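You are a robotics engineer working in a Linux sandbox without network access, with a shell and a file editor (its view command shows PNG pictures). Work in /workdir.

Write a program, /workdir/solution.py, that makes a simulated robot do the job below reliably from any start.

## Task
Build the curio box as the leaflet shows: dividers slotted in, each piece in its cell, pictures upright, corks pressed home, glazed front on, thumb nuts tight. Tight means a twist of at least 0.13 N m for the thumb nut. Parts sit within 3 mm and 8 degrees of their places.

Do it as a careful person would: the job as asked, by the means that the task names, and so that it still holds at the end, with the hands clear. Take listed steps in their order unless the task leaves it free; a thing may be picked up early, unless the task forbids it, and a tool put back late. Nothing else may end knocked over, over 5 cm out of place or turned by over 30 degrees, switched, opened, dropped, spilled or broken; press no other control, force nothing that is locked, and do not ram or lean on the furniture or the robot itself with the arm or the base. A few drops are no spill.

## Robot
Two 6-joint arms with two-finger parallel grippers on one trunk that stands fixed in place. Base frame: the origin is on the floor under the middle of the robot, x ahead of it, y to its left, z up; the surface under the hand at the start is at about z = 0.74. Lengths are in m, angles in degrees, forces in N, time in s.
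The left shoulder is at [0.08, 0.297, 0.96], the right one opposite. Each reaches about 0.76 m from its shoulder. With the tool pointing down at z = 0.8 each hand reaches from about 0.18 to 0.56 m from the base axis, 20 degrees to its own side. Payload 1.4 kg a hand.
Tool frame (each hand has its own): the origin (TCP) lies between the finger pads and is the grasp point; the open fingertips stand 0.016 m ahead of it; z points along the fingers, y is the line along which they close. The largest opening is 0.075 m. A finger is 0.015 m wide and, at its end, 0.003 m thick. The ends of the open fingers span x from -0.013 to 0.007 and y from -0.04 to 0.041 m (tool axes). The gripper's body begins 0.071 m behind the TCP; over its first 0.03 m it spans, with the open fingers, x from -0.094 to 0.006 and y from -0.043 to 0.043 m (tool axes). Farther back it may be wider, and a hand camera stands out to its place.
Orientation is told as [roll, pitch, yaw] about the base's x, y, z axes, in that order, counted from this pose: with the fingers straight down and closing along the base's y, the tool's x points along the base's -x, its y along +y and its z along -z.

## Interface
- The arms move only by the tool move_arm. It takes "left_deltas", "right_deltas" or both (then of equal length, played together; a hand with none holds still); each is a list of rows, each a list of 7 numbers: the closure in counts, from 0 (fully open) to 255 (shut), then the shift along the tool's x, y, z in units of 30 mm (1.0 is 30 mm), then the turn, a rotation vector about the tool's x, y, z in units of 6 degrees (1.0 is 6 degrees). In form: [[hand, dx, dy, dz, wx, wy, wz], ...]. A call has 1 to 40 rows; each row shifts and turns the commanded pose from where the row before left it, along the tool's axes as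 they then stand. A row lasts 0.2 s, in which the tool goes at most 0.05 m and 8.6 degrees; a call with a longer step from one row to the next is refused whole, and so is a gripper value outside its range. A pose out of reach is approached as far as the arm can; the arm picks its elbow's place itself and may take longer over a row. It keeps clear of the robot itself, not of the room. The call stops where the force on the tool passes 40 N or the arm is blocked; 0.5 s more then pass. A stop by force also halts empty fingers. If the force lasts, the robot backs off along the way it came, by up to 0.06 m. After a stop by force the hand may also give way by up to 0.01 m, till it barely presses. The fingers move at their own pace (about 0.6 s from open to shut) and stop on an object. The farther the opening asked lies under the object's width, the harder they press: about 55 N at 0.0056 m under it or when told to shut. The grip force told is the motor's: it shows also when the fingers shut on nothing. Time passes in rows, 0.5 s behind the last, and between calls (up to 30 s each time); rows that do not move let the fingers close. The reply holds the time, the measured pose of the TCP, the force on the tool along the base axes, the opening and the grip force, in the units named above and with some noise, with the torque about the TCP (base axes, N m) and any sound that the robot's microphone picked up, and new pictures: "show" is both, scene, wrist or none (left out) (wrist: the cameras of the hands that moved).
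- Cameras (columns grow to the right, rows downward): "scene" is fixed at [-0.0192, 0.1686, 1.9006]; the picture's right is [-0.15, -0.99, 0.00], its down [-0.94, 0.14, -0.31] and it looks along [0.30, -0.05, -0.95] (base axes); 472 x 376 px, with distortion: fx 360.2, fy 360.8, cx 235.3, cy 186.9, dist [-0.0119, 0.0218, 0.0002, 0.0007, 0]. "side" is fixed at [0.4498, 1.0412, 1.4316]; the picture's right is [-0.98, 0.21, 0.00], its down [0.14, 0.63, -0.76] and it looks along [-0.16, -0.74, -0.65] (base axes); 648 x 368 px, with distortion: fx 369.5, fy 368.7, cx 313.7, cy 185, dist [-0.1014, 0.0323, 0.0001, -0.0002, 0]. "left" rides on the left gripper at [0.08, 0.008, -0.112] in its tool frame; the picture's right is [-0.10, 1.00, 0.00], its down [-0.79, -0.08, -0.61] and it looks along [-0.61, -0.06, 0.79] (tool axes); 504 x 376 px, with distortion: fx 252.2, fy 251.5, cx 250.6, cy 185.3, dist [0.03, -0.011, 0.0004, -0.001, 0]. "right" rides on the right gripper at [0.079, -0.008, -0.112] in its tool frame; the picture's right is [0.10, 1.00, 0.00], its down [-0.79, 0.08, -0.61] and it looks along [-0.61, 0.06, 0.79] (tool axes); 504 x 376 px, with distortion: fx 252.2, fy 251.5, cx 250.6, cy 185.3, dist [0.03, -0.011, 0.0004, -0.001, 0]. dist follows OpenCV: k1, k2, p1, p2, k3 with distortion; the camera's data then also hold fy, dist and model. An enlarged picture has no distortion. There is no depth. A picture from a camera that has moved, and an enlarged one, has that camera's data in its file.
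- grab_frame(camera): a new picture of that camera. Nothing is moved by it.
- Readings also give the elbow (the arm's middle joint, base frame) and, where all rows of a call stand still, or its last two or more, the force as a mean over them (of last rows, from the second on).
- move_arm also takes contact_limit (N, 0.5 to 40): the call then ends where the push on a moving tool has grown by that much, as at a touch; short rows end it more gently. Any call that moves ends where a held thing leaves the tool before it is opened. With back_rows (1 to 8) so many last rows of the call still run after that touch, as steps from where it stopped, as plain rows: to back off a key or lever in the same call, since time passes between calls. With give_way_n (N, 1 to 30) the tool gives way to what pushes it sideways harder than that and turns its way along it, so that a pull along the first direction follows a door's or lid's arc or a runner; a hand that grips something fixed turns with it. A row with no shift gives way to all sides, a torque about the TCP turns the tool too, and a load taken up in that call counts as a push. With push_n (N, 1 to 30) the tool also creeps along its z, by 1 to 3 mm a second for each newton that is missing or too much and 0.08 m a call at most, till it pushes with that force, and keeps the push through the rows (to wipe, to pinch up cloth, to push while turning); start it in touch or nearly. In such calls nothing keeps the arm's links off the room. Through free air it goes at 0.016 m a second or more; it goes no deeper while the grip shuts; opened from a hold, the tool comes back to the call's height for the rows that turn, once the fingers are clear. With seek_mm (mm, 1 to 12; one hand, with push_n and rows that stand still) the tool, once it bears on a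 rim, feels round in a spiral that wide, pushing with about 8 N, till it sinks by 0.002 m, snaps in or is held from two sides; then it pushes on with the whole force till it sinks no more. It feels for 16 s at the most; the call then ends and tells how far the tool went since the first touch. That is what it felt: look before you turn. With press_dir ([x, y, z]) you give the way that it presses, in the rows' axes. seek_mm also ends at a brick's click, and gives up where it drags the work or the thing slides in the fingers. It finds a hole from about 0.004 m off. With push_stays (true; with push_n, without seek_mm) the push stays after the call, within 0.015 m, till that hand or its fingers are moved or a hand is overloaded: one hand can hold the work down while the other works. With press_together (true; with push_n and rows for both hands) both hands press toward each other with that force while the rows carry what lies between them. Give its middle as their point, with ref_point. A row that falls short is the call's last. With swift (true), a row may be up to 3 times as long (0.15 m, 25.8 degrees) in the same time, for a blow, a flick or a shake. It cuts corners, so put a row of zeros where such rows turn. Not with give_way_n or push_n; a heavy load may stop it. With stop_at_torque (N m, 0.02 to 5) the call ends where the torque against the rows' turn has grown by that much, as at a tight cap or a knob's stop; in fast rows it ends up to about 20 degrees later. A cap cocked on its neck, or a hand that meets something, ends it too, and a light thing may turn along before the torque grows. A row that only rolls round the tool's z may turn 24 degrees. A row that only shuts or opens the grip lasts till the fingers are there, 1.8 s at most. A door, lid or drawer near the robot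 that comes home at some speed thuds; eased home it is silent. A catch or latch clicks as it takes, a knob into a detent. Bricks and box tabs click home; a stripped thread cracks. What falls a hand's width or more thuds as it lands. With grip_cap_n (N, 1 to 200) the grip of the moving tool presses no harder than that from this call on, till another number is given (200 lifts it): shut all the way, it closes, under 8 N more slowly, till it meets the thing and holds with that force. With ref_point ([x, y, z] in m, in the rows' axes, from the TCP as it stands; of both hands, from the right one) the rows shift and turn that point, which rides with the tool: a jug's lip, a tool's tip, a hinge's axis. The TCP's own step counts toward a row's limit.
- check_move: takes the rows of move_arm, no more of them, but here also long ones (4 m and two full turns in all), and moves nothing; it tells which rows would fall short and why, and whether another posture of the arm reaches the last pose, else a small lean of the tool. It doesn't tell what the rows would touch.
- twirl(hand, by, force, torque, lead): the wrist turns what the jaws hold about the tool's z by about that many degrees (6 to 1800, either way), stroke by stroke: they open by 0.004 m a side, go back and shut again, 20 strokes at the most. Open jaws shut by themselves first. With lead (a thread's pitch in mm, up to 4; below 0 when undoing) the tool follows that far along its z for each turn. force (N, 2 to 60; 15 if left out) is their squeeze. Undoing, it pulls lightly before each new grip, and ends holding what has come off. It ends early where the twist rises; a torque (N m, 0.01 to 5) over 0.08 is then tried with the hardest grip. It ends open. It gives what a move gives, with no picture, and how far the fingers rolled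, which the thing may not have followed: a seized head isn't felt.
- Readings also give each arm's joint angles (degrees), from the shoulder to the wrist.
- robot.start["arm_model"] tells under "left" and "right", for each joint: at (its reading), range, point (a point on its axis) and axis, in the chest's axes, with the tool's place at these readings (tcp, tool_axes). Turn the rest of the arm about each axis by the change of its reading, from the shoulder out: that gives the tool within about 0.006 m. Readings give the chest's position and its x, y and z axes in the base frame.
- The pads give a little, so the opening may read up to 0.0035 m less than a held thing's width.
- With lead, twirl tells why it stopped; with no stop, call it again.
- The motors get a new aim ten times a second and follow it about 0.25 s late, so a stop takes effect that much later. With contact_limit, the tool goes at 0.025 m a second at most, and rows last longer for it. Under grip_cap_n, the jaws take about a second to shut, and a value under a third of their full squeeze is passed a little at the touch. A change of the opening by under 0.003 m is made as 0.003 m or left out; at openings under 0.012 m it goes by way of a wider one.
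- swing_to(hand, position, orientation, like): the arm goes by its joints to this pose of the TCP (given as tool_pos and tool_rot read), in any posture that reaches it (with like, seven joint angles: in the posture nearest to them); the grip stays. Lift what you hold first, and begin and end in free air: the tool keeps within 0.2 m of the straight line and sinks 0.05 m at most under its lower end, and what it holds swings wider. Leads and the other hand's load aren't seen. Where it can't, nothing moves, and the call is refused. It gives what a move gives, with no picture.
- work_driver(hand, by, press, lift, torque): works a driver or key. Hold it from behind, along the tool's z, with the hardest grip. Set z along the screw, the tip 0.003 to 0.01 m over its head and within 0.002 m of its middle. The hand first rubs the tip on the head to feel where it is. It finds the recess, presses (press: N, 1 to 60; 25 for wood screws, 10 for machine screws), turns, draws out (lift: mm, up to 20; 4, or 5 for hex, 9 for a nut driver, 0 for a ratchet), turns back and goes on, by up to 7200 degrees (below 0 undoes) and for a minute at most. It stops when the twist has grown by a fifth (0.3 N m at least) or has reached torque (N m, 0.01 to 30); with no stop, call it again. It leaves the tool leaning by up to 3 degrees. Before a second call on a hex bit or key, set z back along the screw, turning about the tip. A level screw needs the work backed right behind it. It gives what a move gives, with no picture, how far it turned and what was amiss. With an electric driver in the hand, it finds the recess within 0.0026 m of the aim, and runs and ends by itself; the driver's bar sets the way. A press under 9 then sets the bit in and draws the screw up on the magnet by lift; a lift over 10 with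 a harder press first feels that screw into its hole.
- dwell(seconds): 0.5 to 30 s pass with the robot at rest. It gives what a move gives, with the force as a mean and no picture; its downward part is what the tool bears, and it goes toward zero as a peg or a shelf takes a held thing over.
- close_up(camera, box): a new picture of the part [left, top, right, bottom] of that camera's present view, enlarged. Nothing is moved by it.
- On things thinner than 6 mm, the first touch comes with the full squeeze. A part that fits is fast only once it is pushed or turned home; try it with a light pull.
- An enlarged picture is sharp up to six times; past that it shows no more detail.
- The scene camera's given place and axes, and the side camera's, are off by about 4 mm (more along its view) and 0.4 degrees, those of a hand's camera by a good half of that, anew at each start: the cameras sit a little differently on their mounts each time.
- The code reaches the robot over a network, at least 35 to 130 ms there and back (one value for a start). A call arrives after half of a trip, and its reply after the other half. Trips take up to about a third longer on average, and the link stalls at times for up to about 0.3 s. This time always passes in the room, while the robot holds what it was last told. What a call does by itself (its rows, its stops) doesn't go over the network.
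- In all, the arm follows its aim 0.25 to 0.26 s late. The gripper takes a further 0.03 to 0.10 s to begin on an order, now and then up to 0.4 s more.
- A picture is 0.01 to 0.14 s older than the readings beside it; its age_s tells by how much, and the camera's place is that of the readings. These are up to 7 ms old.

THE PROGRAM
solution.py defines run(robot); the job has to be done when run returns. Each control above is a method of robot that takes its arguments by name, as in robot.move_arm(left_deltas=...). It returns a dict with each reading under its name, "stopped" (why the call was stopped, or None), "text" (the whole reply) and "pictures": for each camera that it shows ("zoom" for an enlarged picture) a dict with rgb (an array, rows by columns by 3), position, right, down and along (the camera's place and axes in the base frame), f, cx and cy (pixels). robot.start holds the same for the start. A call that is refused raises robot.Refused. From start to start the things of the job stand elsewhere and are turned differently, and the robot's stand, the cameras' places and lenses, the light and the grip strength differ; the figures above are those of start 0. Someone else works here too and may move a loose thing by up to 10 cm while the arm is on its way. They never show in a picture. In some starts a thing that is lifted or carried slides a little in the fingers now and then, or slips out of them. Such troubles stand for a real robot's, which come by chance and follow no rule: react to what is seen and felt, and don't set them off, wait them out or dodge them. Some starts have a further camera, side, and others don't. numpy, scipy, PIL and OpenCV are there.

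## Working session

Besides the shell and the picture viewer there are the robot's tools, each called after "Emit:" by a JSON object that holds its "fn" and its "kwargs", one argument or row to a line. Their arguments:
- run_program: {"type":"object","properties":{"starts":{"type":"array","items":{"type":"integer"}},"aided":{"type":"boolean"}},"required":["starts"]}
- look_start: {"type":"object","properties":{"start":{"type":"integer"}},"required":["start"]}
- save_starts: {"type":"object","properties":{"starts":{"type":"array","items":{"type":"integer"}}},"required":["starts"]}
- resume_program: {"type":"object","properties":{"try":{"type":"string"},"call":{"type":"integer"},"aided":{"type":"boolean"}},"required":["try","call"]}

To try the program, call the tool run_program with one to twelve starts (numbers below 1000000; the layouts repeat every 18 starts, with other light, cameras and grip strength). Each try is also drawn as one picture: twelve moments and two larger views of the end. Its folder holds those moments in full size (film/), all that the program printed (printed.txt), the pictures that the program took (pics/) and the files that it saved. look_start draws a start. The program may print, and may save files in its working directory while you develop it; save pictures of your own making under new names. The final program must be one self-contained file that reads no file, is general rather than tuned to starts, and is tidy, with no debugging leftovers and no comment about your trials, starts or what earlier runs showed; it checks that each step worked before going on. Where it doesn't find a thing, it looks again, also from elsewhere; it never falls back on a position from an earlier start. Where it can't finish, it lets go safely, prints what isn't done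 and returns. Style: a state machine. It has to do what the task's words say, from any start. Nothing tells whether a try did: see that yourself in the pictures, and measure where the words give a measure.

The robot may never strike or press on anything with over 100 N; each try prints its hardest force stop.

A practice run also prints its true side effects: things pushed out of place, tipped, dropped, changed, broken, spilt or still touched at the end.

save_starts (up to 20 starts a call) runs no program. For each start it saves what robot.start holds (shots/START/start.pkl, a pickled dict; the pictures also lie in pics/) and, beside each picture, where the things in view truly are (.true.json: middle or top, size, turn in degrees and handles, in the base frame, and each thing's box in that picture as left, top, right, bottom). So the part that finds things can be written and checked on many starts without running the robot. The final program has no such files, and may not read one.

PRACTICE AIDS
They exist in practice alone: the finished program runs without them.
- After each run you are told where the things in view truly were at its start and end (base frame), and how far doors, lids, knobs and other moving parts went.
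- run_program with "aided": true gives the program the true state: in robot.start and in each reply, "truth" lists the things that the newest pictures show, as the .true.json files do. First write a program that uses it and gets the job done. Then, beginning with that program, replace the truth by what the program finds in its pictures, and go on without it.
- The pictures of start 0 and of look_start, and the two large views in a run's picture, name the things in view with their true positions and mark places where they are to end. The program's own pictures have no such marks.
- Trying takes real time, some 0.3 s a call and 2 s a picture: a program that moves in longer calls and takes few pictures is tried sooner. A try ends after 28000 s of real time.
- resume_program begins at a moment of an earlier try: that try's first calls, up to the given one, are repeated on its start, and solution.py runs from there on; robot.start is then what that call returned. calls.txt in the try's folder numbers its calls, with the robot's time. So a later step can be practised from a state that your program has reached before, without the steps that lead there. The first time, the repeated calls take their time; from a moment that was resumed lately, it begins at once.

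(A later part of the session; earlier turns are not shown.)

```bash
cd /workdir; cat src/p1*.py src/p2*.py
```

```text
"""Builds the curio box: dividers, jars, corks, reels, picture blocks, glazed front, thumb nuts.

The hand cameras are fitted to a model of the case, which gives the arms' true poses. Each part is
found, gripped, measured in the fingers, brought over its place, felt in and checked. The job runs
as a state machine (class Job). Lengths are in metres and angles in radians unless named otherwise.
"""
import functools
import itertools
from typing import NamedTuple

import cv2
import numpy as np
from scipy.optimize import linear_sum_assignment
from scipy.spatial import ConvexHull, cKDTree
from scipy.spatial.transform import Rotation

cv2.setNumThreads(1)

MM = 1e-3
DEG = np.pi / 180
TABLE_Z = 0.74
UP = np.array([0.0, 0.0, 1.0])


class Trouble(Exception):
    """A step can't go on as planned."""


# ---------------------------------------------------------------------------------------------
# Poses (4 x 4 matrices)

def rot(vector):
    return cv2.Rodrigues(np.asarray(vector, float))[0]


def rotvec(R):
    return Rotation.from_matrix(R).as_rotvec()


def rot_x(a):
    return np.array([[1, 0, 0], [0, np.cos(a), -np.sin(a)], [0, np.sin(a), np.cos(a)]])


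def rot_y(a):
    return np.array([[np.cos(a), 0, np.sin(a)], [0, 1, 0], [-np.sin(a), 0, np.cos(a)]])


def rot_z(a):
    return np.array([[np.cos(a), -np.sin(a), 0], [np.sin(a), np.cos(a), 0], [0, 0, 1]])


def frame(R=None, p=(0, 0, 0)):
    T = np.eye(4)
    T[:3, 3] = p
    if R is not None:
        T[:3, :3] = R
    return T


def at(x=0.0, y=0.0, z=0.0, yaw=0.0):
    return frame(rot_z(yaw), (x, y, z))


def on_table(x, y, yaw=0.0):
    return at(x, y, TABLE_Z, yaw)


def inv(T):
    return frame(T[:3, :3].T, -T[:3, :3].T @ T[:3, 3])


def apply(T, points):
    return np.asarray(points, float) @ T[:3, :3].T + T[:3, 3]


def shifted(T, offset):
    return frame(T[:3, :3], T[:3, 3] + offset)


def raised(T, height):
    return shifted(T, UP * height)


def twist(six):
    return frame(rot(six[3:]), six[:3])


def untwist(T):
    return np.r_[T[:3, 3], rotvec(T[:3, :3])]


def blend(A, B, share):
    turn = rot(rotvec(A[:3, :3].T @ B[:3, :3]) * share)
    return frame(A[:3, :3] @ turn, A[:3, 3] + (B[:3, 3] - A[:3, 3]) * share)


def yaw_of(T):
    return np.arctan2(T[1, 0] - T[0, 1], T[0, 0] + T[1, 1])


def tilt_of(T):
    return np.arccos(np.clip(T[2, 2], -1, 1))


def levelled(T):
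    return on_table(*T[:2, 3], yaw_of(T))


def wrap(angle, period=2 * np.pi):
    return (angle + period / 2) % period - period / 2


def norm(v):
    return np.linalg.norm(v, axis=-1)


def unit(v):
    return v / np.maximum(norm(v), 1e-12)[..., None]


def gap_xy(A, B):
    return norm(A[:2, 3] - B[:2, 3])


# ---------------------------------------------------------------------------------------------
# Arm kinematics. Joints: azimuth, shoulder, elbow, wrist pitch, wrist yaw, roll.

SIDES = ("left", "right")
SHOULDER = {"left": np.array([0.06, 0.3, 0.96]), "right": np.array([0.06, -0.3, 0.96])}
LINKS = np.array([[0.02, 0, 0], [0, 0, 0.264], [0.245, 0, 0.06], [0.074, 0, 0]])
WRIST_TO_TCP = np.array([0.044, 0, 0.1663])
FLANGE = np.array([[0.0, 0, 1], [0, 1, 0], [-1, 0, 0]])
DOWN = np.diag([-1.0, 1, -1])
JOINT_LOW = np.array([-140, -88, 14, -88, -88, -118]) * DEG
JOINT_HIGH = np.array([140, 118, 175, 88, 88, 118]) * DEG


def pointing(yaw, lean, bank=0.0):
    """Tool axes: fingers down, leant toward the heading `yaw`, banked along the closing line."""
    return rot_z(yaw) @ rot_x(bank) @ rot_y(-lean) @ DOWN


def forward(side, q):
    """The TCP's pose and the places of the joints."""
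    R = rot_z(q[0])
    places = [SHOULDER[side]]
    for link, pitch in zip(LINKS, (0, q[1], q[2] - np.pi / 2, q[3])):
        R = R @ rot_y(pitch)
        places.append(places[-1] + R @ link)
    R = R @ rot_z(-q[4]) @ rot_x(q[5]) @ FLANGE
    return frame(R, places[-1] + R @ WRIST_TO_TCP), np.array(places)


def inverse(side, T):
    """Joint angles for a TCP pose; beyond the reach, the elbow's angle falls under its limit."""
    wrist = apply(T, -WRIST_TO_TCP) - SHOULDER[side]
    azimuth = np.arctan2(wrist[1], wrist[0])
    M = rot_z(-azimuth) @ T[:3, :3] @ FLANGE.T
    swing, pitch = -np.arcsin(np.clip(M[1, 0], -1, 1)), np.arctan2(-M[2, 0], M[0, 0])
    rest = (rot_y(pitch) @ rot_z(-swing)).T @ M
    out = np.hypot(wrist[0], wrist[1]) - LINKS[0, 0] - LINKS[3, 0] * np.cos(pitch)
    high = wrist[2] + LINKS[3, 0] * np.sin(pitch)
    upper, fore, span = LINKS[1, 2], norm(LINKS[2]), np.hypot(out, high)
    inner = np.arccos(np.clip((upper**2 + span**2 - fore**2) / (2 * upper * span), -1, 1))
    bend = np.arccos(np.clip((span**2 - upper**2 - fore**2) / (2 * upper * fore), -1, 1))
    shoulder = np.pi / 2 - np.arctan2(high, out) - inner
    elbow = bend + np.arctan2(LINKS[2, 2], LINKS[2, 0]) - 5 * max(span - upper - fore, 0)
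    return np.array([azimuth, shoulder, elbow, pitch - shoulder - elbow + np.pi / 2, swing,
                     np.arctan2(rest[2, 1], rest[1, 1])])


def slack(q):
    """How far the nearest joint is from its limit (the elbow counts less, as it nears its end fast)."""
    room = np.minimum(q - JOINT_LOW, JOINT_HIGH - q)
    room[2] = (room[2] - 6 * DEG) * 0.5
    return room.min()


def gravity_torques(side, q):
    tool, places = forward(side, q)
    centres = np.vstack([(places[1:4] + places[2:5]) / 2, places[4], places[4] + 0.075 * tool[:3, 2]])
    weights = 9.81 * np.array([1.47, 0.98, 0.47, 0.4, 0.65])
    outward = rot_z(q[0])[:, 0]
    return np.array([weights[i:] @ ((centres[i:] - places[i + 1]) @ outward) for i in range(3)])


# ---------------------------------------------------------------------------------------------
# Solids, pictures and the fitting of models to edges

UNKNOWN = (np.nan,) * 3


class Box:
    """An upright box with the colours of its top and its sides; `step` spaces its edge points."""

    def __init__(self, low, high, top, side, step=6 * MM):
        self.low, self.high = np.minimum(low, high) * MM, np.maximum(low, high) * MM
        self.top, self.side, self.step = top, side, step
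        self.outline = None

    def hit(self, origin, rays):
        a, b = (self.low - origin) / rays, (self.high - origin) / rays
        near = np.minimum(a, b)
        depth = near.max(1)
        return np.where((depth < np.maximum(a, b).min(1)) & (depth > 0), depth, np.inf), near.argmax(1) == 2

    def edges(self, eye):
        if self.outline is None:
            points, ways = [np.zeros((0, 3))], [np.zeros((0, 3))]
            for k in range(3):
                i, j = (k + 1) % 3, (k + 2) % 3
                count = int(round((self.high[k] - self.low[k]) / self.step))
                for a, b in itertools.product((self.low, self.high), repeat=2) if count > 1 else ():
                    line = np.empty((count, 3))
                    line[:, k] = self.low[k] + (self.high[k] - self.low[k]) * (np.arange(count) + 0.5) / count
                    line[:, i], line[:, j] = a[i], b[j]
                    points.append(line)
                    ways.append(np.tile(np.eye(3)[k], (count, 1)))
            self.outline = np.vstack(points), np.vstack(ways)
        return self.outline

    def corners(self):
        return np.array(list(itertools.product(*zip(self.low, self.high))))


class Round:
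    """An upright cylinder, tube (with `bore`) or cone (with `foot`, its lower radius)."""

    def __init__(self, x, y, radius, z0, z1, top, side, bore=0.0, foot=None, count=24):
        self.centre = np.array([x, y]) * MM
        self.radius, self.z0, self.z1, self.bore = radius * MM, z0 * MM, z1 * MM, bore * MM
        self.foot = self.radius if foot is None else foot * MM
        self.top, self.side, self.count = top, side, count

    def hit(self, origin, rays):
        e = origin[:2] - self.centre
        a, b, c = (rays[:, :2] ** 2).sum(1), rays[:, :2] @ e, e @ e
        depth, on_top = np.full(len(rays), np.inf), np.zeros(len(rays), bool)
        for z, radius in ((self.z1, self.radius), (self.z0, self.foot)):
            t = (z - origin[2]) / rays[:, 2]
            square = a * t * t + 2 * b * t + c
            depth = np.where((t > 0) & (square < radius**2) & (square >= self.bore**2), np.minimum(t, depth), depth)
        cap = depth
        taper = (self.radius - self.foot) / (self.z1 - self.z0)
        walls = [(self.foot + taper * (origin[2] - self.z0), taper * rays[:, 2], -1)]
        for r, grow, sign in walls + [(self.bore, 0.0, 1)] * bool(self.bore):
            A, B = a - grow**2, b - r * grow
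            root = B * B - A * (c - r * r)
            t = (sign * np.sqrt(np.abs(root)) - B) / A
            z = origin[2] + t * rays[:, 2]
            depth = np.where((root > 0) & (t > 0) & (z > self.z0) & (z < self.z1), np.minimum(t, depth), depth)
        return depth, depth == cap

    def edges(self, eye):
        angle = np.arange(self.count) * 2 * np.pi / max(self.count, 1)
        out = np.c_[np.cos(angle), np.sin(angle), 0 * angle]
        rims = [(self.radius, self.z1)] + [(self.bore, self.z1)] * bool(self.bore)
        if self.z1 - self.z0 > 0.8 * MM:
            rims += [(self.foot, self.z0)] + [(self.bore, self.z0)] * bool(self.bore)
        points = [out * r + [*self.centre, z] for r, z in rims]
        ways = [np.cross(UP, out)] * len(rims)
        if self.z1 - self.z0 > 7 * MM and self.count:
            e = eye[:2] - self.centre
            spread = np.arccos(min(1.0, self.radius / norm(e)))
            share = (np.arange(8)[:, None] + 0.5) / 8
            for a in np.arctan2(e[1], e[0]) + np.array([spread, -spread]):
                low, high = (np.array([*(self.centre + r * np.array([np.cos(a), np.sin(a)])), z])
                             for r, z in ((self.foot, self.z0), (self.radius, self.z1)))
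                points.append(low + share * (high - low))
                ways.append(np.tile(unit(high - low), (8, 1)))
        return np.vstack(points), np.vstack(ways)

    def corners(self):
        return np.array([[*(self.centre + r * np.array([np.cos(a), np.sin(a)])), z]
                         for r, z in ((self.foot, self.z0), (self.radius, self.z1))
                         for a in np.arange(16) * np.pi / 8])


class Hull:
    """A convex body with eight corners, in the order of a box's."""

    def __init__(self, corners, colour=UNKNOWN, step=3 * MM):
        self.points = np.array(corners, float) * MM
        planes = np.unique(ConvexHull(self.points).equations.round(6), axis=0)
        self.normals, self.offsets = planes[:, :3], planes[:, 3]
        self.top = self.side = colour
        self.step = step

    def hit(self, origin, rays):
        toward = rays @ self.normals.T
        t = -(self.normals @ origin + self.offsets) / np.where(toward == 0, 1e-12, toward)
        enter, leave = np.where(toward < 0, t, 0).max(1), np.where(toward < 0, np.inf, t).min(1)
        return np.where((enter < leave) & (enter > 0), enter, np.inf), np.zeros(len(rays), bool)

    def edges(self, eye=None):
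        points, ways = [], []
        for a, b in (self.points[[i, i | bit]] for i in range(8) for bit in (1, 2, 4) if not i & bit):
            count = int(norm(b - a) / self.step) + 1
            points.append(a + (b - a) * (np.arange(count)[:, None] + 0.5) / count)
            ways.append(np.tile(unit(b - a), (count, 1)))
        return np.vstack(points), np.vstack(ways)

    def corners(self):
        return self.points


class Posed:
    """A solid that is moved to another pose."""

    def __init__(self, pose, solid):
        self.pose, self.solid, self.top, self.side = pose, solid, solid.top, solid.side

    def hit(self, origin, rays):
        return self.solid.hit(apply(inv(self.pose), origin), rays @ self.pose[:3, :3])

    def edges(self, eye):
        points, ways = self.solid.edges(apply(inv(self.pose), eye))
        return apply(self.pose, points), ways @ self.pose[:3, :3].T

    def corners(self):
        return apply(self.pose, self.solid.corners())


class Picture:
    """An undistorted picture with its camera's pose."""

    def __init__(self, data):
        self.rgb = data["rgb"]
        self.focal = np.array([data["f"], data.get("fy", data["f"])], float)
        self.centre = np.array([data["cx"], data["cy"]], float)
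        u, _, v = np.linalg.svd(np.array([data["right"], data["down"], data["along"]], float).T)
        self.pose = self.told = frame(u @ v, data["position"])
        self.size = np.array(self.rgb.shape[1::-1])
        if data.get("dist") is not None:
            K = np.array([[self.focal[0], 0, self.centre[0]], [0, self.focal[1], self.centre[1]], [0, 0, 1]])
            self.rgb = cv2.undistort(self.rgb, K, np.array(data["dist"], float))
        self.smooth, self.grains = cv2.GaussianBlur(self.rgb.astype(np.float32), (0, 0), 0.7), {}

    def grain(self, blur):
        """The direction of the edges, as a field of doubled angles that is longer where they are clear."""
        if blur not in self.grains:
            dx, dy = (cv2.Sobel(self.smooth, -1, *order, scale=1 / 8) for order in ((1, 0), (0, 1)))
            xx, xy, yy = ((a * b).sum(-1) for a, b in ((dx, dx), (dx, dy), (dy, dy)))
            field = np.dstack([xx - yy, 2 * xy]) / (xx + yy + 40)[..., None]
            self.grains[blur] = cv2.GaussianBlur(field, (0, 0), blur * 0.4)
        return self.grains[blur]

    def local(self, points):
        return (points - self.pose[:3, 3]) @ self.pose[:3, :3]

    def pixels(self, points):
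        X = self.local(points)
        return X[..., :2] / np.maximum(X[..., 2:], 1e-3) * self.focal + self.centre

    def rays(self, pixels):
        flat = (pixels - self.centre) / self.focal
        return np.concatenate([flat, np.ones_like(flat[..., :1])], -1) @ self.pose[:3, :3].T

    def inside(self, pixels, border=4):
        return ((pixels > border) & (pixels < self.size - 1 - border)).all(-1)

    def sample(self, pixels, image=None):
        pixels = pixels.astype(np.float32)
        return cv2.remap(self.smooth if image is None else image, pixels[..., 0], pixels[..., 1],
                         cv2.INTER_LINEAR, borderMode=cv2.BORDER_REPLICATE)


def cast(bodies, origin, rays):
    """Colour, depth and body number that each ray meets first. A body is (pose, solids)."""
    depth, colour = np.full(len(rays), np.inf), np.full((len(rays), 3), np.nan)
    which = np.full(len(rays), -1)
    with np.errstate(divide="ignore", invalid="ignore"):
        for number, (pose, solids) in enumerate(bodies):
            start, ways = apply(inv(pose), origin), rays @ pose[:3, :3]
            for solid in solids:
                t, on_top = solid.hit(start, ways)
                nearer = t < depth
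                if nearer.any():
                    depth[nearer], which[nearer] = t[nearer], number
                    colour[nearer] = np.where(on_top[nearer, None], solid.top, solid.side)
    return colour, depth, which


class Edges:
    """The edge points of a model that a picture should show, each with the change of colour across it.

    A `blind` view takes any change of colour, for close views of parts whose shading is not known.
    """

    def __init__(self, picture, pose, solids, scenery, blind=False):
        eye = picture.pose[:3, 3]
        outlines = [solid.edges(apply(inv(pose), eye)) for solid in solids]
        points, ways = (np.vstack(part) for part in zip(*outlines))
        world = apply(pose, points)
        pixels, depth = picture.pixels(world), picture.local(world)[:, 2]
        along = unit(picture.pixels(world + 1e-4 * ways @ pose[:3, :3].T) - pixels)
        index = np.flatnonzero((depth > 0.02) & picture.inside(pixels))
        normals, pixels = np.c_[-along[index, 1], along[index, 0]], pixels[index]
        probes = np.vstack([pixels + k * normals for k in (1.5, -1.5, 0.1, -0.1)])
        colour, seen, which = cast([(pose, solids)] + scenery, eye, picture.rays(probes))
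        if blind:
            colour[(which != 0) & (seen > np.tile(depth[index], 4))] = -100
        colour, seen = colour.reshape(4, -1, 3), seen.reshape(4, -1)
        change = colour[0] - colour[1]
        keep = ((norm(change) > 45) & (seen[2:].min(0) > depth[index] - 1.5 * MM)
                & (norm(colour[:2] - colour[2:]).sum(0) < 1))
        self.picture, self.index, self.points, self.normals = picture, index[keep], points[index[keep]], normals[keep]
        self.blind, self.change = blind, unit(change[keep])
        self.contrast = np.full(keep.sum(), 40.0) if blind else norm(change[keep])

    def strength(self, gradient, pick=slice(None)):
        """How strongly colour gradients (..., point, 3) run the expected way."""
        if self.blind:
            return norm(gradient)
        return np.maximum((gradient * self.change[pick]).sum(-1), 0) ** 3 / ((gradient**2).sum(-1) + 1e-3)

    def best_shift(self, pose, reach):
        """The shift in pixels, up to `reach`, that lays most points on fitting edges, and its score."""
        step = max(2.0, reach / 18)
        pick = slice(None, None, 1 + len(self.points) // 250)
        grid = np.array(list(itertools.product(np.arange(-reach, reach + 0.1, step), repeat=2)))
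        grid = grid[norm(grid) <= reach]
        pixels, normals = self.picture.pixels(apply(pose, self.points[pick]))[None] + grid[:, None], self.normals[pick]
        if self.blind:
            doubled = np.c_[normals[:, 0] ** 2 - normals[:, 1] ** 2, 2 * normals.prod(1)]
            score = (self.picture.sample(pixels, self.picture.grain(step)) * doubled).sum(-1).mean(1)
        else:
            image = cv2.GaussianBlur(self.picture.smooth, (0, 0), step * 0.6)
            gradient = self.picture.sample(pixels + normals / 2, image) - self.picture.sample(pixels - normals / 2, image)
            score = np.tanh(self.strength(gradient, pick) * step**0.5 / (self.contrast[pick] * 0.12)).mean(1)
        score = score * (1 - 0.1 * (norm(grid) / reach) ** 2)
        return score.max(), grid[score.argmax()]

    def measure(self, pose, reach):
        """Finds each point's edge within `reach` pixels along its normal."""
        pixels = self.picture.pixels(apply(pose, self.points))
        offsets = np.arange(-reach - 1, reach + 1.01, 0.5)
        line = pixels[None] + offsets[:, None, None] * self.normals
        aside, spread = self.normals[:, ::-1] * [1, -1], (-3, -1.5, 0, 1.5, 3) if self.blind else (-1, 0, 1)
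        profile = sum(self.picture.sample(line + k * aside) for k in spread) / len(spread)
        power, offsets = self.strength(profile[2:] - profile[:-2]), offsets[1:-1]
        peaks = power[1:-1] * (power[1:-1] >= power[:-2]) * (power[1:-1] > power[2:])
        liking = np.minimum(peaks, 0.3 * self.contrast) * np.exp(-0.5 * (offsets[1:-1, None] / reach) ** 2)
        j, i = liking.argmax(0), np.arange(len(pixels))
        a, b, c = power[j, i], power[j + 1, i], power[j + 2, i]
        fine = np.clip(0.25 * (a - c) / np.minimum(a - 2 * b + c, -1e-6), -0.5, 0.5)
        self.found = pixels + (offsets[j + 1] + fine)[:, None] * self.normals
        self.weight = np.clip(peaks[j, i] / (0.15 * self.contrast), 0, 1) * (peaks[j, i] > (2.5 if self.blind else 4))

    def linearise(self, pose, axes):
        """Distances to the found edges, and their change with a twist in the frame `axes`."""
        picture, world = self.picture, apply(pose, self.points)
        X, scaled = picture.local(world), self.normals * picture.focal
        slope = np.c_[scaled, -(scaled * X[:, :2]).sum(1) / X[:, 2]] / X[:, 2:]
        slope = slope @ picture.pose[:3, :3].T @ axes[:3, :3]
        miss = ((self.found - picture.pixels(world)) * self.normals).sum(1)
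        return miss, np.c_[slope, np.cross(apply(inv(axes), world), slope)]


class Fit:
    """Fits a model's pose to pictures. `sigma` tells how far it may shift and turn in the frame `axes`.

    With `reach`, the first picture is searched that many pixels around the pose and its `variants`.
    """

    def __init__(self, pictures, pose, solids, scenery, sigma, axes=None, reach=0, rounds=(6, 4, 3, 2, 2),
                 blind=False, variants=()):
        self.pose, self.score, self.count, self.information = pose, 0.0, 0, np.zeros((6, 6))
        self.views, self.start = [], pose
        self.axes = axes = pose if axes is None else axes
        prior = np.diag(np.asarray(sigma, float) ** -2)
        moved = np.zeros(6)
        if reach:
            moved = self.first_guess(Edges(pictures[0], pose, solids, scenery, blind), prior, reach, variants)
        for number, width in enumerate(rounds):
            self.pose = self.posed(moved)
            if number in (0, 2):
                views = (Edges(picture, self.pose, solids, scenery, blind) for picture in pictures)
                self.views = [view for view in views if len(view.points)]
                if sum(len(view.points) for view in self.views) < 10:
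                    return
            for view in self.views:
                view.measure(self.pose, width)
            sure = np.concatenate([view.weight for view in self.views])
            for step in range(4):
                miss, slope = (np.concatenate(part) for part in
                               zip(*(view.linearise(self.pose, axes @ twist(moved)) for view in self.views)))
                weight = sure / (1 + (miss / (0.3 * width / (1 + 0.5 * step) + 0.2)) ** 2) ** 2
                self.information = slope.T @ (slope * weight[:, None])
                change = np.linalg.solve(self.information + prior, slope.T @ (weight * miss) - prior @ moved)
                moved = untwist(twist(moved) @ twist(change))
                self.pose = self.posed(moved)
        self.count = len(miss)
        self.score = np.mean((sure > 0.3) & (np.abs(miss) < 1.2))

    def posed(self, moved):
        return self.axes @ twist(moved) @ inv(self.axes) @ self.start

    def first_guess(self, view, prior, reach, variants):
        if len(view.points) < 10:
            return np.zeros(6)
        (_, shift), pose = max(((view.best_shift(pose, reach), pose) for pose in (self.start, *variants)),
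                               key=lambda option: option[0][0])
        view.found = view.picture.pixels(apply(pose, view.points)) + shift
        moved = untwist(inv(self.axes) @ pose @ inv(self.start) @ self.axes)
        for _ in range(3):
            miss, slope = view.linearise(self.posed(moved), self.axes @ twist(moved))
            change = np.linalg.solve(slope.T @ slope + prior, slope.T @ miss - prior @ moved)
            moved = untwist(twist(moved) @ twist(change))
        return moved
```

```bash
cd /workdir; cat src/p3*.py src/p4*.py
```

```text
# ---------------------------------------------------------------------------------------------
# Models, in millimetres, each with its origin under its middle

MAT, DARK, SHADE, PAPER = (165, 178, 156), (74, 73, 75), (30, 29, 30), (205, 190, 160)
BRASS, FINGER = (205, 160, 60), (58, 58, 60)
PIGMENT = {"blue": (80, 118, 188), "red": (190, 84, 72), "green": (96, 158, 84)}
THREAD = {"red": (160, 45, 50), "black": (55, 52, 58)}
PAINT = {"watch": (197, 189, 182), "bee": (225, 191, 105), "fish": (235, 168, 108)}
DRAWINGS = {
    "watch": "8858567577 5625246374 2222223243 2111112224 1124332115 2357774416 2456865505 "
             "4675458713 4688478713 4577667505 3466656217 5346330068 6643003798 5787778887",
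    "bee": "4445689987 4555689986 5545578886 5544346665 5554015665 3334005433 3222003333 "
           "4443114676 4433015575 4433014565 4544444554 5555544444 5555544444 4555544444",
    "fish": "4434237654 3443023665 3343003554 3345435444 3345423444 3454422344 4675322343 "
            "5775322333 6665322333 8764323333 9853223343 9844213343 7644114344 6433223434"}
CELLS = {"blue jar": (-96, 32), "bee block": (-32, 32), "red reel": (32, 32), "green jar": (96, 32),
         "watch block": (-96, -32), "red jar": (-32, -32), "fish block": (32, -32), "black reel": (96, -32)}
STUDS = [(-131, -67), (131, 67), (131, -67), (-131, 67)]
FLOOR, SEAT_TOP, PEG_TOP, RIM, STUD_TOP = 6.0, 11.0, 28.0, 42.0, 55.5


def dim(colour, share=0.58):
    return tuple(share * np.array(colour))


def slab(x, y, z0, z1, top, side, middle=(0, 0), step=6 * MM):
    return Box((middle[0] - x / 2, middle[1] - y / 2, z0), (middle[0] + x / 2, middle[1] + y / 2, z1), top, side, step)


def fence(outer, inner, z0, z1, top, side, middle=(0, 0)):
    bars = []
    for sign in (-1, 1):
        x, y = np.add(middle, sign * np.add(outer, inner) / 4)
        bars += [slab(outer[0], (outer[1] - inner[1]) / 2, z0, z1, top, side, (middle[0], y)),
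                 slab((outer[0] - inner[0]) / 2, outer[1], z0, z1, top, side, (x, middle[1]))]
    return bars


def case_model():
    lining = FLOOR + 0.2
    solids = [slab(253, 125, 1, lining, PAPER, SHADE)] + fence((271, 143), (253, 125), 1, RIM, DARK, SHADE)
    solids += [Round(x, y, 2.43, RIM, STUD_TOP, BRASS, dim(BRASS, 0.9), count=8) for x, y in STUDS]
    for name, (x, y) in CELLS.items():
        variety, kind = name.split()
        if kind == "jar":
            solids += [Round(x, y, 17.95, lining, SEAT_TOP, PIGMENT[variety], dim(PIGMENT[variety]), bore=14.6)]
        elif kind == "reel":
            solids += [Round(x, y, 17.6, lining, lining + 0.3, THREAD[variety], THREAD[variety]),
                       Round(x, y, 3.42, lining, PEG_TOP - 1, (215, 175, 130), (130, 95, 60), count=8)]
        else:
            solids += fence((38.15, 48.15), (31.25, 41.25), lining, SEAT_TOP, (190, 145, 105), (50, 35, 20), (x, y))
    return solids


@functools.lru_cache(maxsize=None)
def finger_models(width_mm, colour=UNKNOWN, margin=0.0):
    """Both fingers in the tool frame. A section gives z, the near and the far edge's x and the thickness."""
    sections = [(16.3, 5.5, -6, 0.5), (14.3, 7, -7.7, 2), (6, 7, -15.2, 3.6), (-4, 7, -22.4, 5.2), (-14, 7, -29, 7.4),
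                (-26, 7, -36.2, 12.5), (-40, 7, -59, 18.3), (-56, 7, -80, 25), (-70, 7, -80, 25)]
    return [Hull([(x, sign * (width_mm / 2 + 0.5 + y), z + margin) for z, near, far, thick in pair
                  for x in (near + margin, far - margin) for y in (-margin, thick + margin)], colour, 2 * MM)
            for sign in (-1, 1) for pair in zip(sections, sections[1:])]


def jar_model(colour):
    return [Round(0, 0, 12, 1.8, 15, colour, dim(np.add(colour, MAT), 0.33), count=40)]


def reel_model(thread):
    pale = (232, 193, 148)
    return [Round(0, 0, 12.94, 26.9, 30, pale, dim(pale, 0.7), count=40), Round(0, 0, 3.96, 30, 30.02, SHADE, SHADE),
            Round(0, 0, 12.24, 3.1, 26.9, SHADE, dim(thread, 0.65), count=40),
            Round(0, 0, 12.94, 0, 3.1, pale, dim(pale, 0.7), count=40)]


def divider_model(length, slots, half, top, side):
    """A board with slots at these x through its lower (0) or upper (1) half."""
    ends = [-length / 2, *(x + d for x in slots for d in (-1.75, 1.75)), length / 2]
    return ([Box((a, -1.5, 0), (b, 1.5, 35), top, side, 3 * MM) for a, b in zip(ends[::2], ends[1::2])]
            + [slab(3.5, 3, 17.5 * (1 - half), 17.5 * (2 - half), top, side, (x, 0), 20 * MM) for x in slots])


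def block_hull(xs, ys, zs, step=12 * MM):
    return Hull(list(itertools.product(xs, ys, zs)), step=step)


PALM = block_hull((-97, 9), (-48, 48), (-101, -64))
WRIST = block_hull((-90, -10), (-35, 35), (-200, -101))
CAMERA = block_hull((68, 106), (-24, 24), (-142, -102), step=8 * MM)
CASE = case_model()
RACK = [slab(305, 96, 0, 14, (190, 155, 115), (135, 115, 82), step=5 * MM)]
LONG_DIVIDER = divider_model(258, (-64, 0, 64), 1, (100, 160, 148), (55, 108, 100))
SHORT_DIVIDER = divider_model(130, (0,), 0, (240, 225, 192), (165, 147, 118))
RACK_SLOTS = [(258, (0, 34)), (130, (-80, 0)), (130, (80, 0)), (130, (0, -34))]
FULL_RACK = RACK + [slab(length, 3, 5, 40, like[0].top, like[0].side, middle)
                    for (length, middle), like in zip(RACK_SLOTS, [LONG_DIVIDER] + 3 * [SHORT_DIVIDER])]
GLASS = [Round(0, 0, 14, 0, 0.9, PAPER, SHADE, foot=13.45, count=0), Round(0, 0, 14, 0.9, 15.95, PAPER, MAT, count=40),
         Round(0, 0, 10.8, 15.95, 18.45, PAPER, SHADE, foot=14, count=40),
         Round(0, 0, 10.8, 18.45, 23, PAPER, MAT, count=40), Round(0, 0, 9.25, 23, 23.02, SHADE, SHADE, count=40)]
CORK = [Round(0, 0, 11.5, 6.4, 16, (218, 170, 113), (115, 90, 58), count=48), Round(0, 0, 9, 0, 6.4, SHADE, SHADE, count=0)]
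NUT = [Round(0, 0, 9.9, 4, 13, BRASS, dim(BRASS, 0.6), count=48), Round(0, 0, 2.75, 13, 13.02, (60, 35, 10), SHADE),
       Round(0, 0, 6.3, 0, 4, SHADE, SHADE, count=0)]
FRONT = (fence((285, 157), (250, 123), 0, 6, DARK, dim(DARK, 0.8)) + [slab(14, 123, 0, 6, DARK, dim(DARK, 0.8))]
         + [Round(0, 0, 9.8, 15, 27, BRASS, dim(BRASS, 0.7), count=32), Round(0, 0, 5, 6, 15, BRASS, dim(BRASS), count=0)]
         + [Round(x, y, 3.05, 6, 6.05, (10, 10, 10), SHADE, count=12) for x, y in STUDS])
PLATE = (on_table(0, 0), [block_hull((-120, 168), (-445, 445), (100, 123))])
TABLE = (on_table(0, 0), [Box((-500, -1500, -30), (1500, 1500, 0), MAT, MAT)])
LEAFLET = [Hull([(x, y, z) for y in (-210, 210) for x, z in ((0, 0), (152, 264), (160, 0), (155, 264))],
                (206, 198, 186), 8 * MM)]


# ---------------------------------------------------------------------------------------------
# Calibration and arm motion

NO_LOAD = np.zeros((0, 3))


class Calibration:
    """A Kalman filter for what the readings get wrong, and for the place of the case.

    Per arm it holds the joints' offsets and sag, the shift and tilt of the base and the camera's seat.
    """
    PART = {"left": slice(0, 20), "right": slice(20, 40)}

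    def __init__(self):
        mean = np.r_[np.zeros(6), np.array([0.03, 0.03, 0.45]) * DEG, np.zeros(11)]
        spread = np.r_[np.array([0.8, 0.6, 0.6, 3, 1.2, 3, 0.02, 0.05, 0.2]) * DEG, np.array([8, 4, 4]) * MM,
                       np.full(2, 0.7 * DEG), np.full(3, 2.2 * MM), np.full(3, 0.2 * DEG)]
        self.state = np.r_[mean, mean, 0, 0, 0]
        self.covariance = np.diag(np.r_[spread, spread, 0, 0, 0] ** 2)
        self.mounts = {}

    def own(self, side, state=None):
        return (self.state if state is None else state)[self.PART[side]]

    def base(self, side, state=None):
        return frame(None, SHOULDER[side]) @ twist(np.r_[self.own(side, state)[9:14], 0]) @ frame(None, -SHOULDER[side])

    def tool(self, side, q, state=None):
        own = self.own(side, state)
        angles = q + own[:6]
        angles[1:4] += own[6:9] * gravity_torques(side, q)
        return self.base(side, state) @ forward(side, angles)[0]

    def camera(self, side, q, state=None):
        return self.tool(side, q, state) @ self.mounts[side] @ twist(self.own(side, state)[14:])

    def case(self, state=None):
        return on_table(*(self.state if state is None else state)[40:])

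    def angles(self, side, pose):
        """The joint readings at which the tool truly has this pose."""
        own, q = self.own(side), inverse(side, inv(self.base(side)) @ pose)
        q[1:4] -= own[6:9] * gravity_torques(side, q)
        return q - own[:6]

    def loosen_case(self, shift, pose=None):
        if pose is not None:
            self.state[40:] = *pose[:2, 3], yaw_of(pose)
        self.covariance[40:, 40:] += np.diag([shift, shift, shift / 0.15]) ** 2

    def update(self, side, q, fit, body, noise):
        """Takes in the fit of a body whose pose `body(state)` gives; returns how surprising it was."""
        camera, axes, expected = self.camera(side, q), fit.axes, inv(body(self.state))

        def apparent(state):
            return untwist(inv(axes) @ camera @ inv(self.camera(side, q, state)) @ body(state) @ expected @ axes)

        seen = untwist(inv(axes) @ fit.pose @ expected @ axes)
        noise = np.linalg.inv(fit.information * 0.3 + 1e-3 * np.eye(6)) + np.diag(noise) ** 2
        used = np.r_[np.arange(40)[self.PART[side]], 40:43]
        state, H = self.state.copy(), np.zeros((6, 43))
        for _ in range(2):
            here = apparent(state)
            H[:, used] = np.array([apparent(state + 1e-5 * step) - here for step in np.eye(43)[used]]).T / 1e-5
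            spread = H @ self.covariance @ H.T + noise
            gain = self.covariance @ H.T @ np.linalg.inv(spread)
            miss = seen - here + H @ (state - self.state)
            state = self.state + gain @ miss
        self.state, self.covariance = state, self.covariance - gain @ spread @ gain.T
        return np.sqrt(miss @ np.linalg.solve(spread, miss) / 6)


class Arm:
    """One arm, moved and read in true poses. `load` holds points of what it carries, in the tool frame."""
    PLAY = np.array([0.8, 0.6, 0.6, 0.5, 0.8, 0.8]) * DEG
    STIFFNESS = np.array([80.0, 80, 80, 40, 10, 10])

    def __init__(self, robot, side, calibration):
        self.robot, self.side, self.calibration = robot, side, calibration
        self.closure, self.load = 0.0, NO_LOAD
        self.take(robot.start)
        self.command = self.reading
        calibration.mounts[side] = inv(self.reading) @ Picture(robot.start["pictures"][side]).pose

    def take(self, reply):
        roll, pitch, yaw = np.array(reply[self.side + "_tool_rot"]) * DEG
        self.reading = frame(rot_z(yaw) @ rot_y(pitch) @ rot_x(roll) @ DOWN, reply[self.side + "_tool_pos"])
        self.q = inverse(self.side, self.reading)
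        self.width = reply[self.side + "_width"]
        self.force = np.array(reply[self.side + "_ft_force"])
        self.torque = np.array(reply[self.side + "_wrist_torque"])
        self.reply = reply

    @property
    def pose(self):
        return self.calibration.tool(self.side, self.q)

    @property
    def camera(self):
        return self.calibration.camera(self.side, self.q)

    def angles(self, pose):
        return self.calibration.angles(self.side, pose)

    def as_read(self, pose):
        return forward(self.side, self.angles(pose))[0]

    def send(self, poses, pause=0, **options):
        """Commands these poses (as read), one a row."""
        steps = []
        for pose in poses:
            way, origin = untwist(inv(self.command) @ pose), self.command
            count = int(max(norm(way[:3]) / 0.049, norm(way[3:]) / (8.5 * DEG))) + 1
            for k in range(count):
                last, self.command = self.command, blend(origin, pose, (k + 1) / count)
                steps.append(untwist(inv(last) @ self.command))
        rows = [[float(v) for v in (self.closure, *step[:3] / 0.03, *step[3:] / (6 * DEG))]
                for step in steps + [np.zeros(6)] * pause]
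        for first in range(0, len(rows), 40):
            self.take(self.robot.move_arm(**{self.side + "_deltas": rows[first:first + 40]}, **options))
            if self.reply["stopped"]:
                self.command = self.reading
                raise Trouble(f"the {self.side} arm stopped: {self.reply['stopped']}")

    def line(self, *targets, step=40 * MM, turn=7 * DEG, **options):
        """Goes straight through these true poses."""
        poses, last = [], self.command
        for target in map(self.as_read, targets):
            way = untwist(inv(last) @ target)
            count = int(max(norm(way[:3]) / step, norm(way[3:]) / turn)) + 1
            poses += [blend(last, target, (k + 1) / count) for k in range(count)]
            last = target
        self.send(poses, **options)

    def swing(self, *waypoints, **options):
        """Goes by the joints through these joint readings."""
        poses, last = [], inverse(self.side, self.command)
        for q in waypoints:
            coarse = [forward(self.side, last + (q - last) * share)[0] for share in np.linspace(0, 1, 11)]
            ways = np.array([untwist(inv(a) @ b) for a, b in zip(coarse, coarse[1:])])
            count = int(10 * max(norm(ways[:, :3]).max() / 0.045, norm(ways[:, 3:]).max() / (8 * DEG))) + 1
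            poses += [forward(self.side, last + (q - last) * (k + 1) / count)[0] for k in range(count)]
            last = q
        self.send(poses, **options)

    def nudge(self, target, gain=1.0, **options):
        """Moves the command by what the tool lacks of this true pose."""
        lack = untwist(inv(self.reading) @ self.as_read(target)) * gain
        count = int(max(norm(lack[:3]) / 0.01, norm(lack[3:]) / (4 * DEG))) + 1
        self.send([self.command @ twist(lack * (k + 1) / count) for k in range(count)], **options)

    def settle(self, target, across=0.8 * MM, height=1.5 * MM, tries=5):
        for _ in range(tries):
            if gap_xy(self.pose, target) < across and abs(self.pose[2, 3] - target[2, 3]) < height:
                break
            self.nudge(target, 0.8)

    def biased(self, pose, bias):
        return forward(self.side, self.angles(pose) + bias)[0]

    def come_down(self, target, bias):
        """Backs off and comes down to the pose, with the joints' play taken up the same way each time."""
        high, middle, low = (self.angles(raised(target, height)) + bias for height in (0.01, 0.004, 0))
        way = np.sign(low - high)
        way[[0, 4, 5]] = 1
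        back = high - way * self.PLAY
        self.send([raised(self.command, 0.008)] + [forward(self.side, q)[0] for q in (back, back, high, high, middle, low)])

    def sink(self, depth, rows=3):
        self.send([raised(self.command, -depth * (k + 1) / rows) for k in range(rows)])

    def wiggle(self, radius, turns=2):
        """Circles about the command, wider where the arm is softer."""
        ring = [[radius * np.cos(a), (radius + 1.5 * MM) * np.sin(a), 0] for a in np.arange(6 * turns) * np.pi / 3]
        self.send([shifted(self.command, rot_z(self.q[0]) @ offset) for offset in ring] + [self.command])

    def leaning(self, q, point, force):
        """The command that makes a point of the tool, held up at these joint readings, bear with this force."""
        here = apply(forward(self.side, q)[0], point)
        slopes = np.array([apply(forward(self.side, q + 1e-5 * step)[0], point) - here for step in np.eye(6)]) / 1e-5
        return forward(self.side, q + slopes @ force / self.STIFFNESS)[0]

    def jaws(self, width, **options):
        self.closure = float(np.clip(255 * (1 - width / 0.075), 0, 255))
        self.send([], pause=1, **options)

    def hand(self, tool=None, margin=1.5):
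        """The hand as a body that hides things."""
        return self.pose if tool is None else tool, finger_models(round(self.width / MM), UNKNOWN, margin) + [PALM]

    def picture(self):
        picture = Picture(self.robot.grab_frame(camera=self.side)["pictures"][self.side])
        picture.pose = self.camera
        return picture


def enlarged(robot, camera, whole, low, high):
    """A part of a camera's view, with its pose carried over from the whole picture."""
    picture = Picture(robot.close_up(camera=camera, box=[int(round(v)) for v in (*low, *high)])["pictures"]["zoom"])
    picture.pose = whole.pose @ inv(whole.told) @ picture.told
    return picture


def close_up(robot, camera, whole, points):
    """An enlarged picture that holds these points."""
    pixels = np.clip(whole.pixels(points), 0, whole.size)
    half = whole.size / 2 * np.clip((np.ptp(pixels, axis=0) / whole.size).max(), 1 / 6, 1)
    middle = np.clip((pixels.min(0) + pixels.max(0)) / 2, half, whole.size - half)
    return enlarged(robot, camera, whole, middle - half, middle + half)
```

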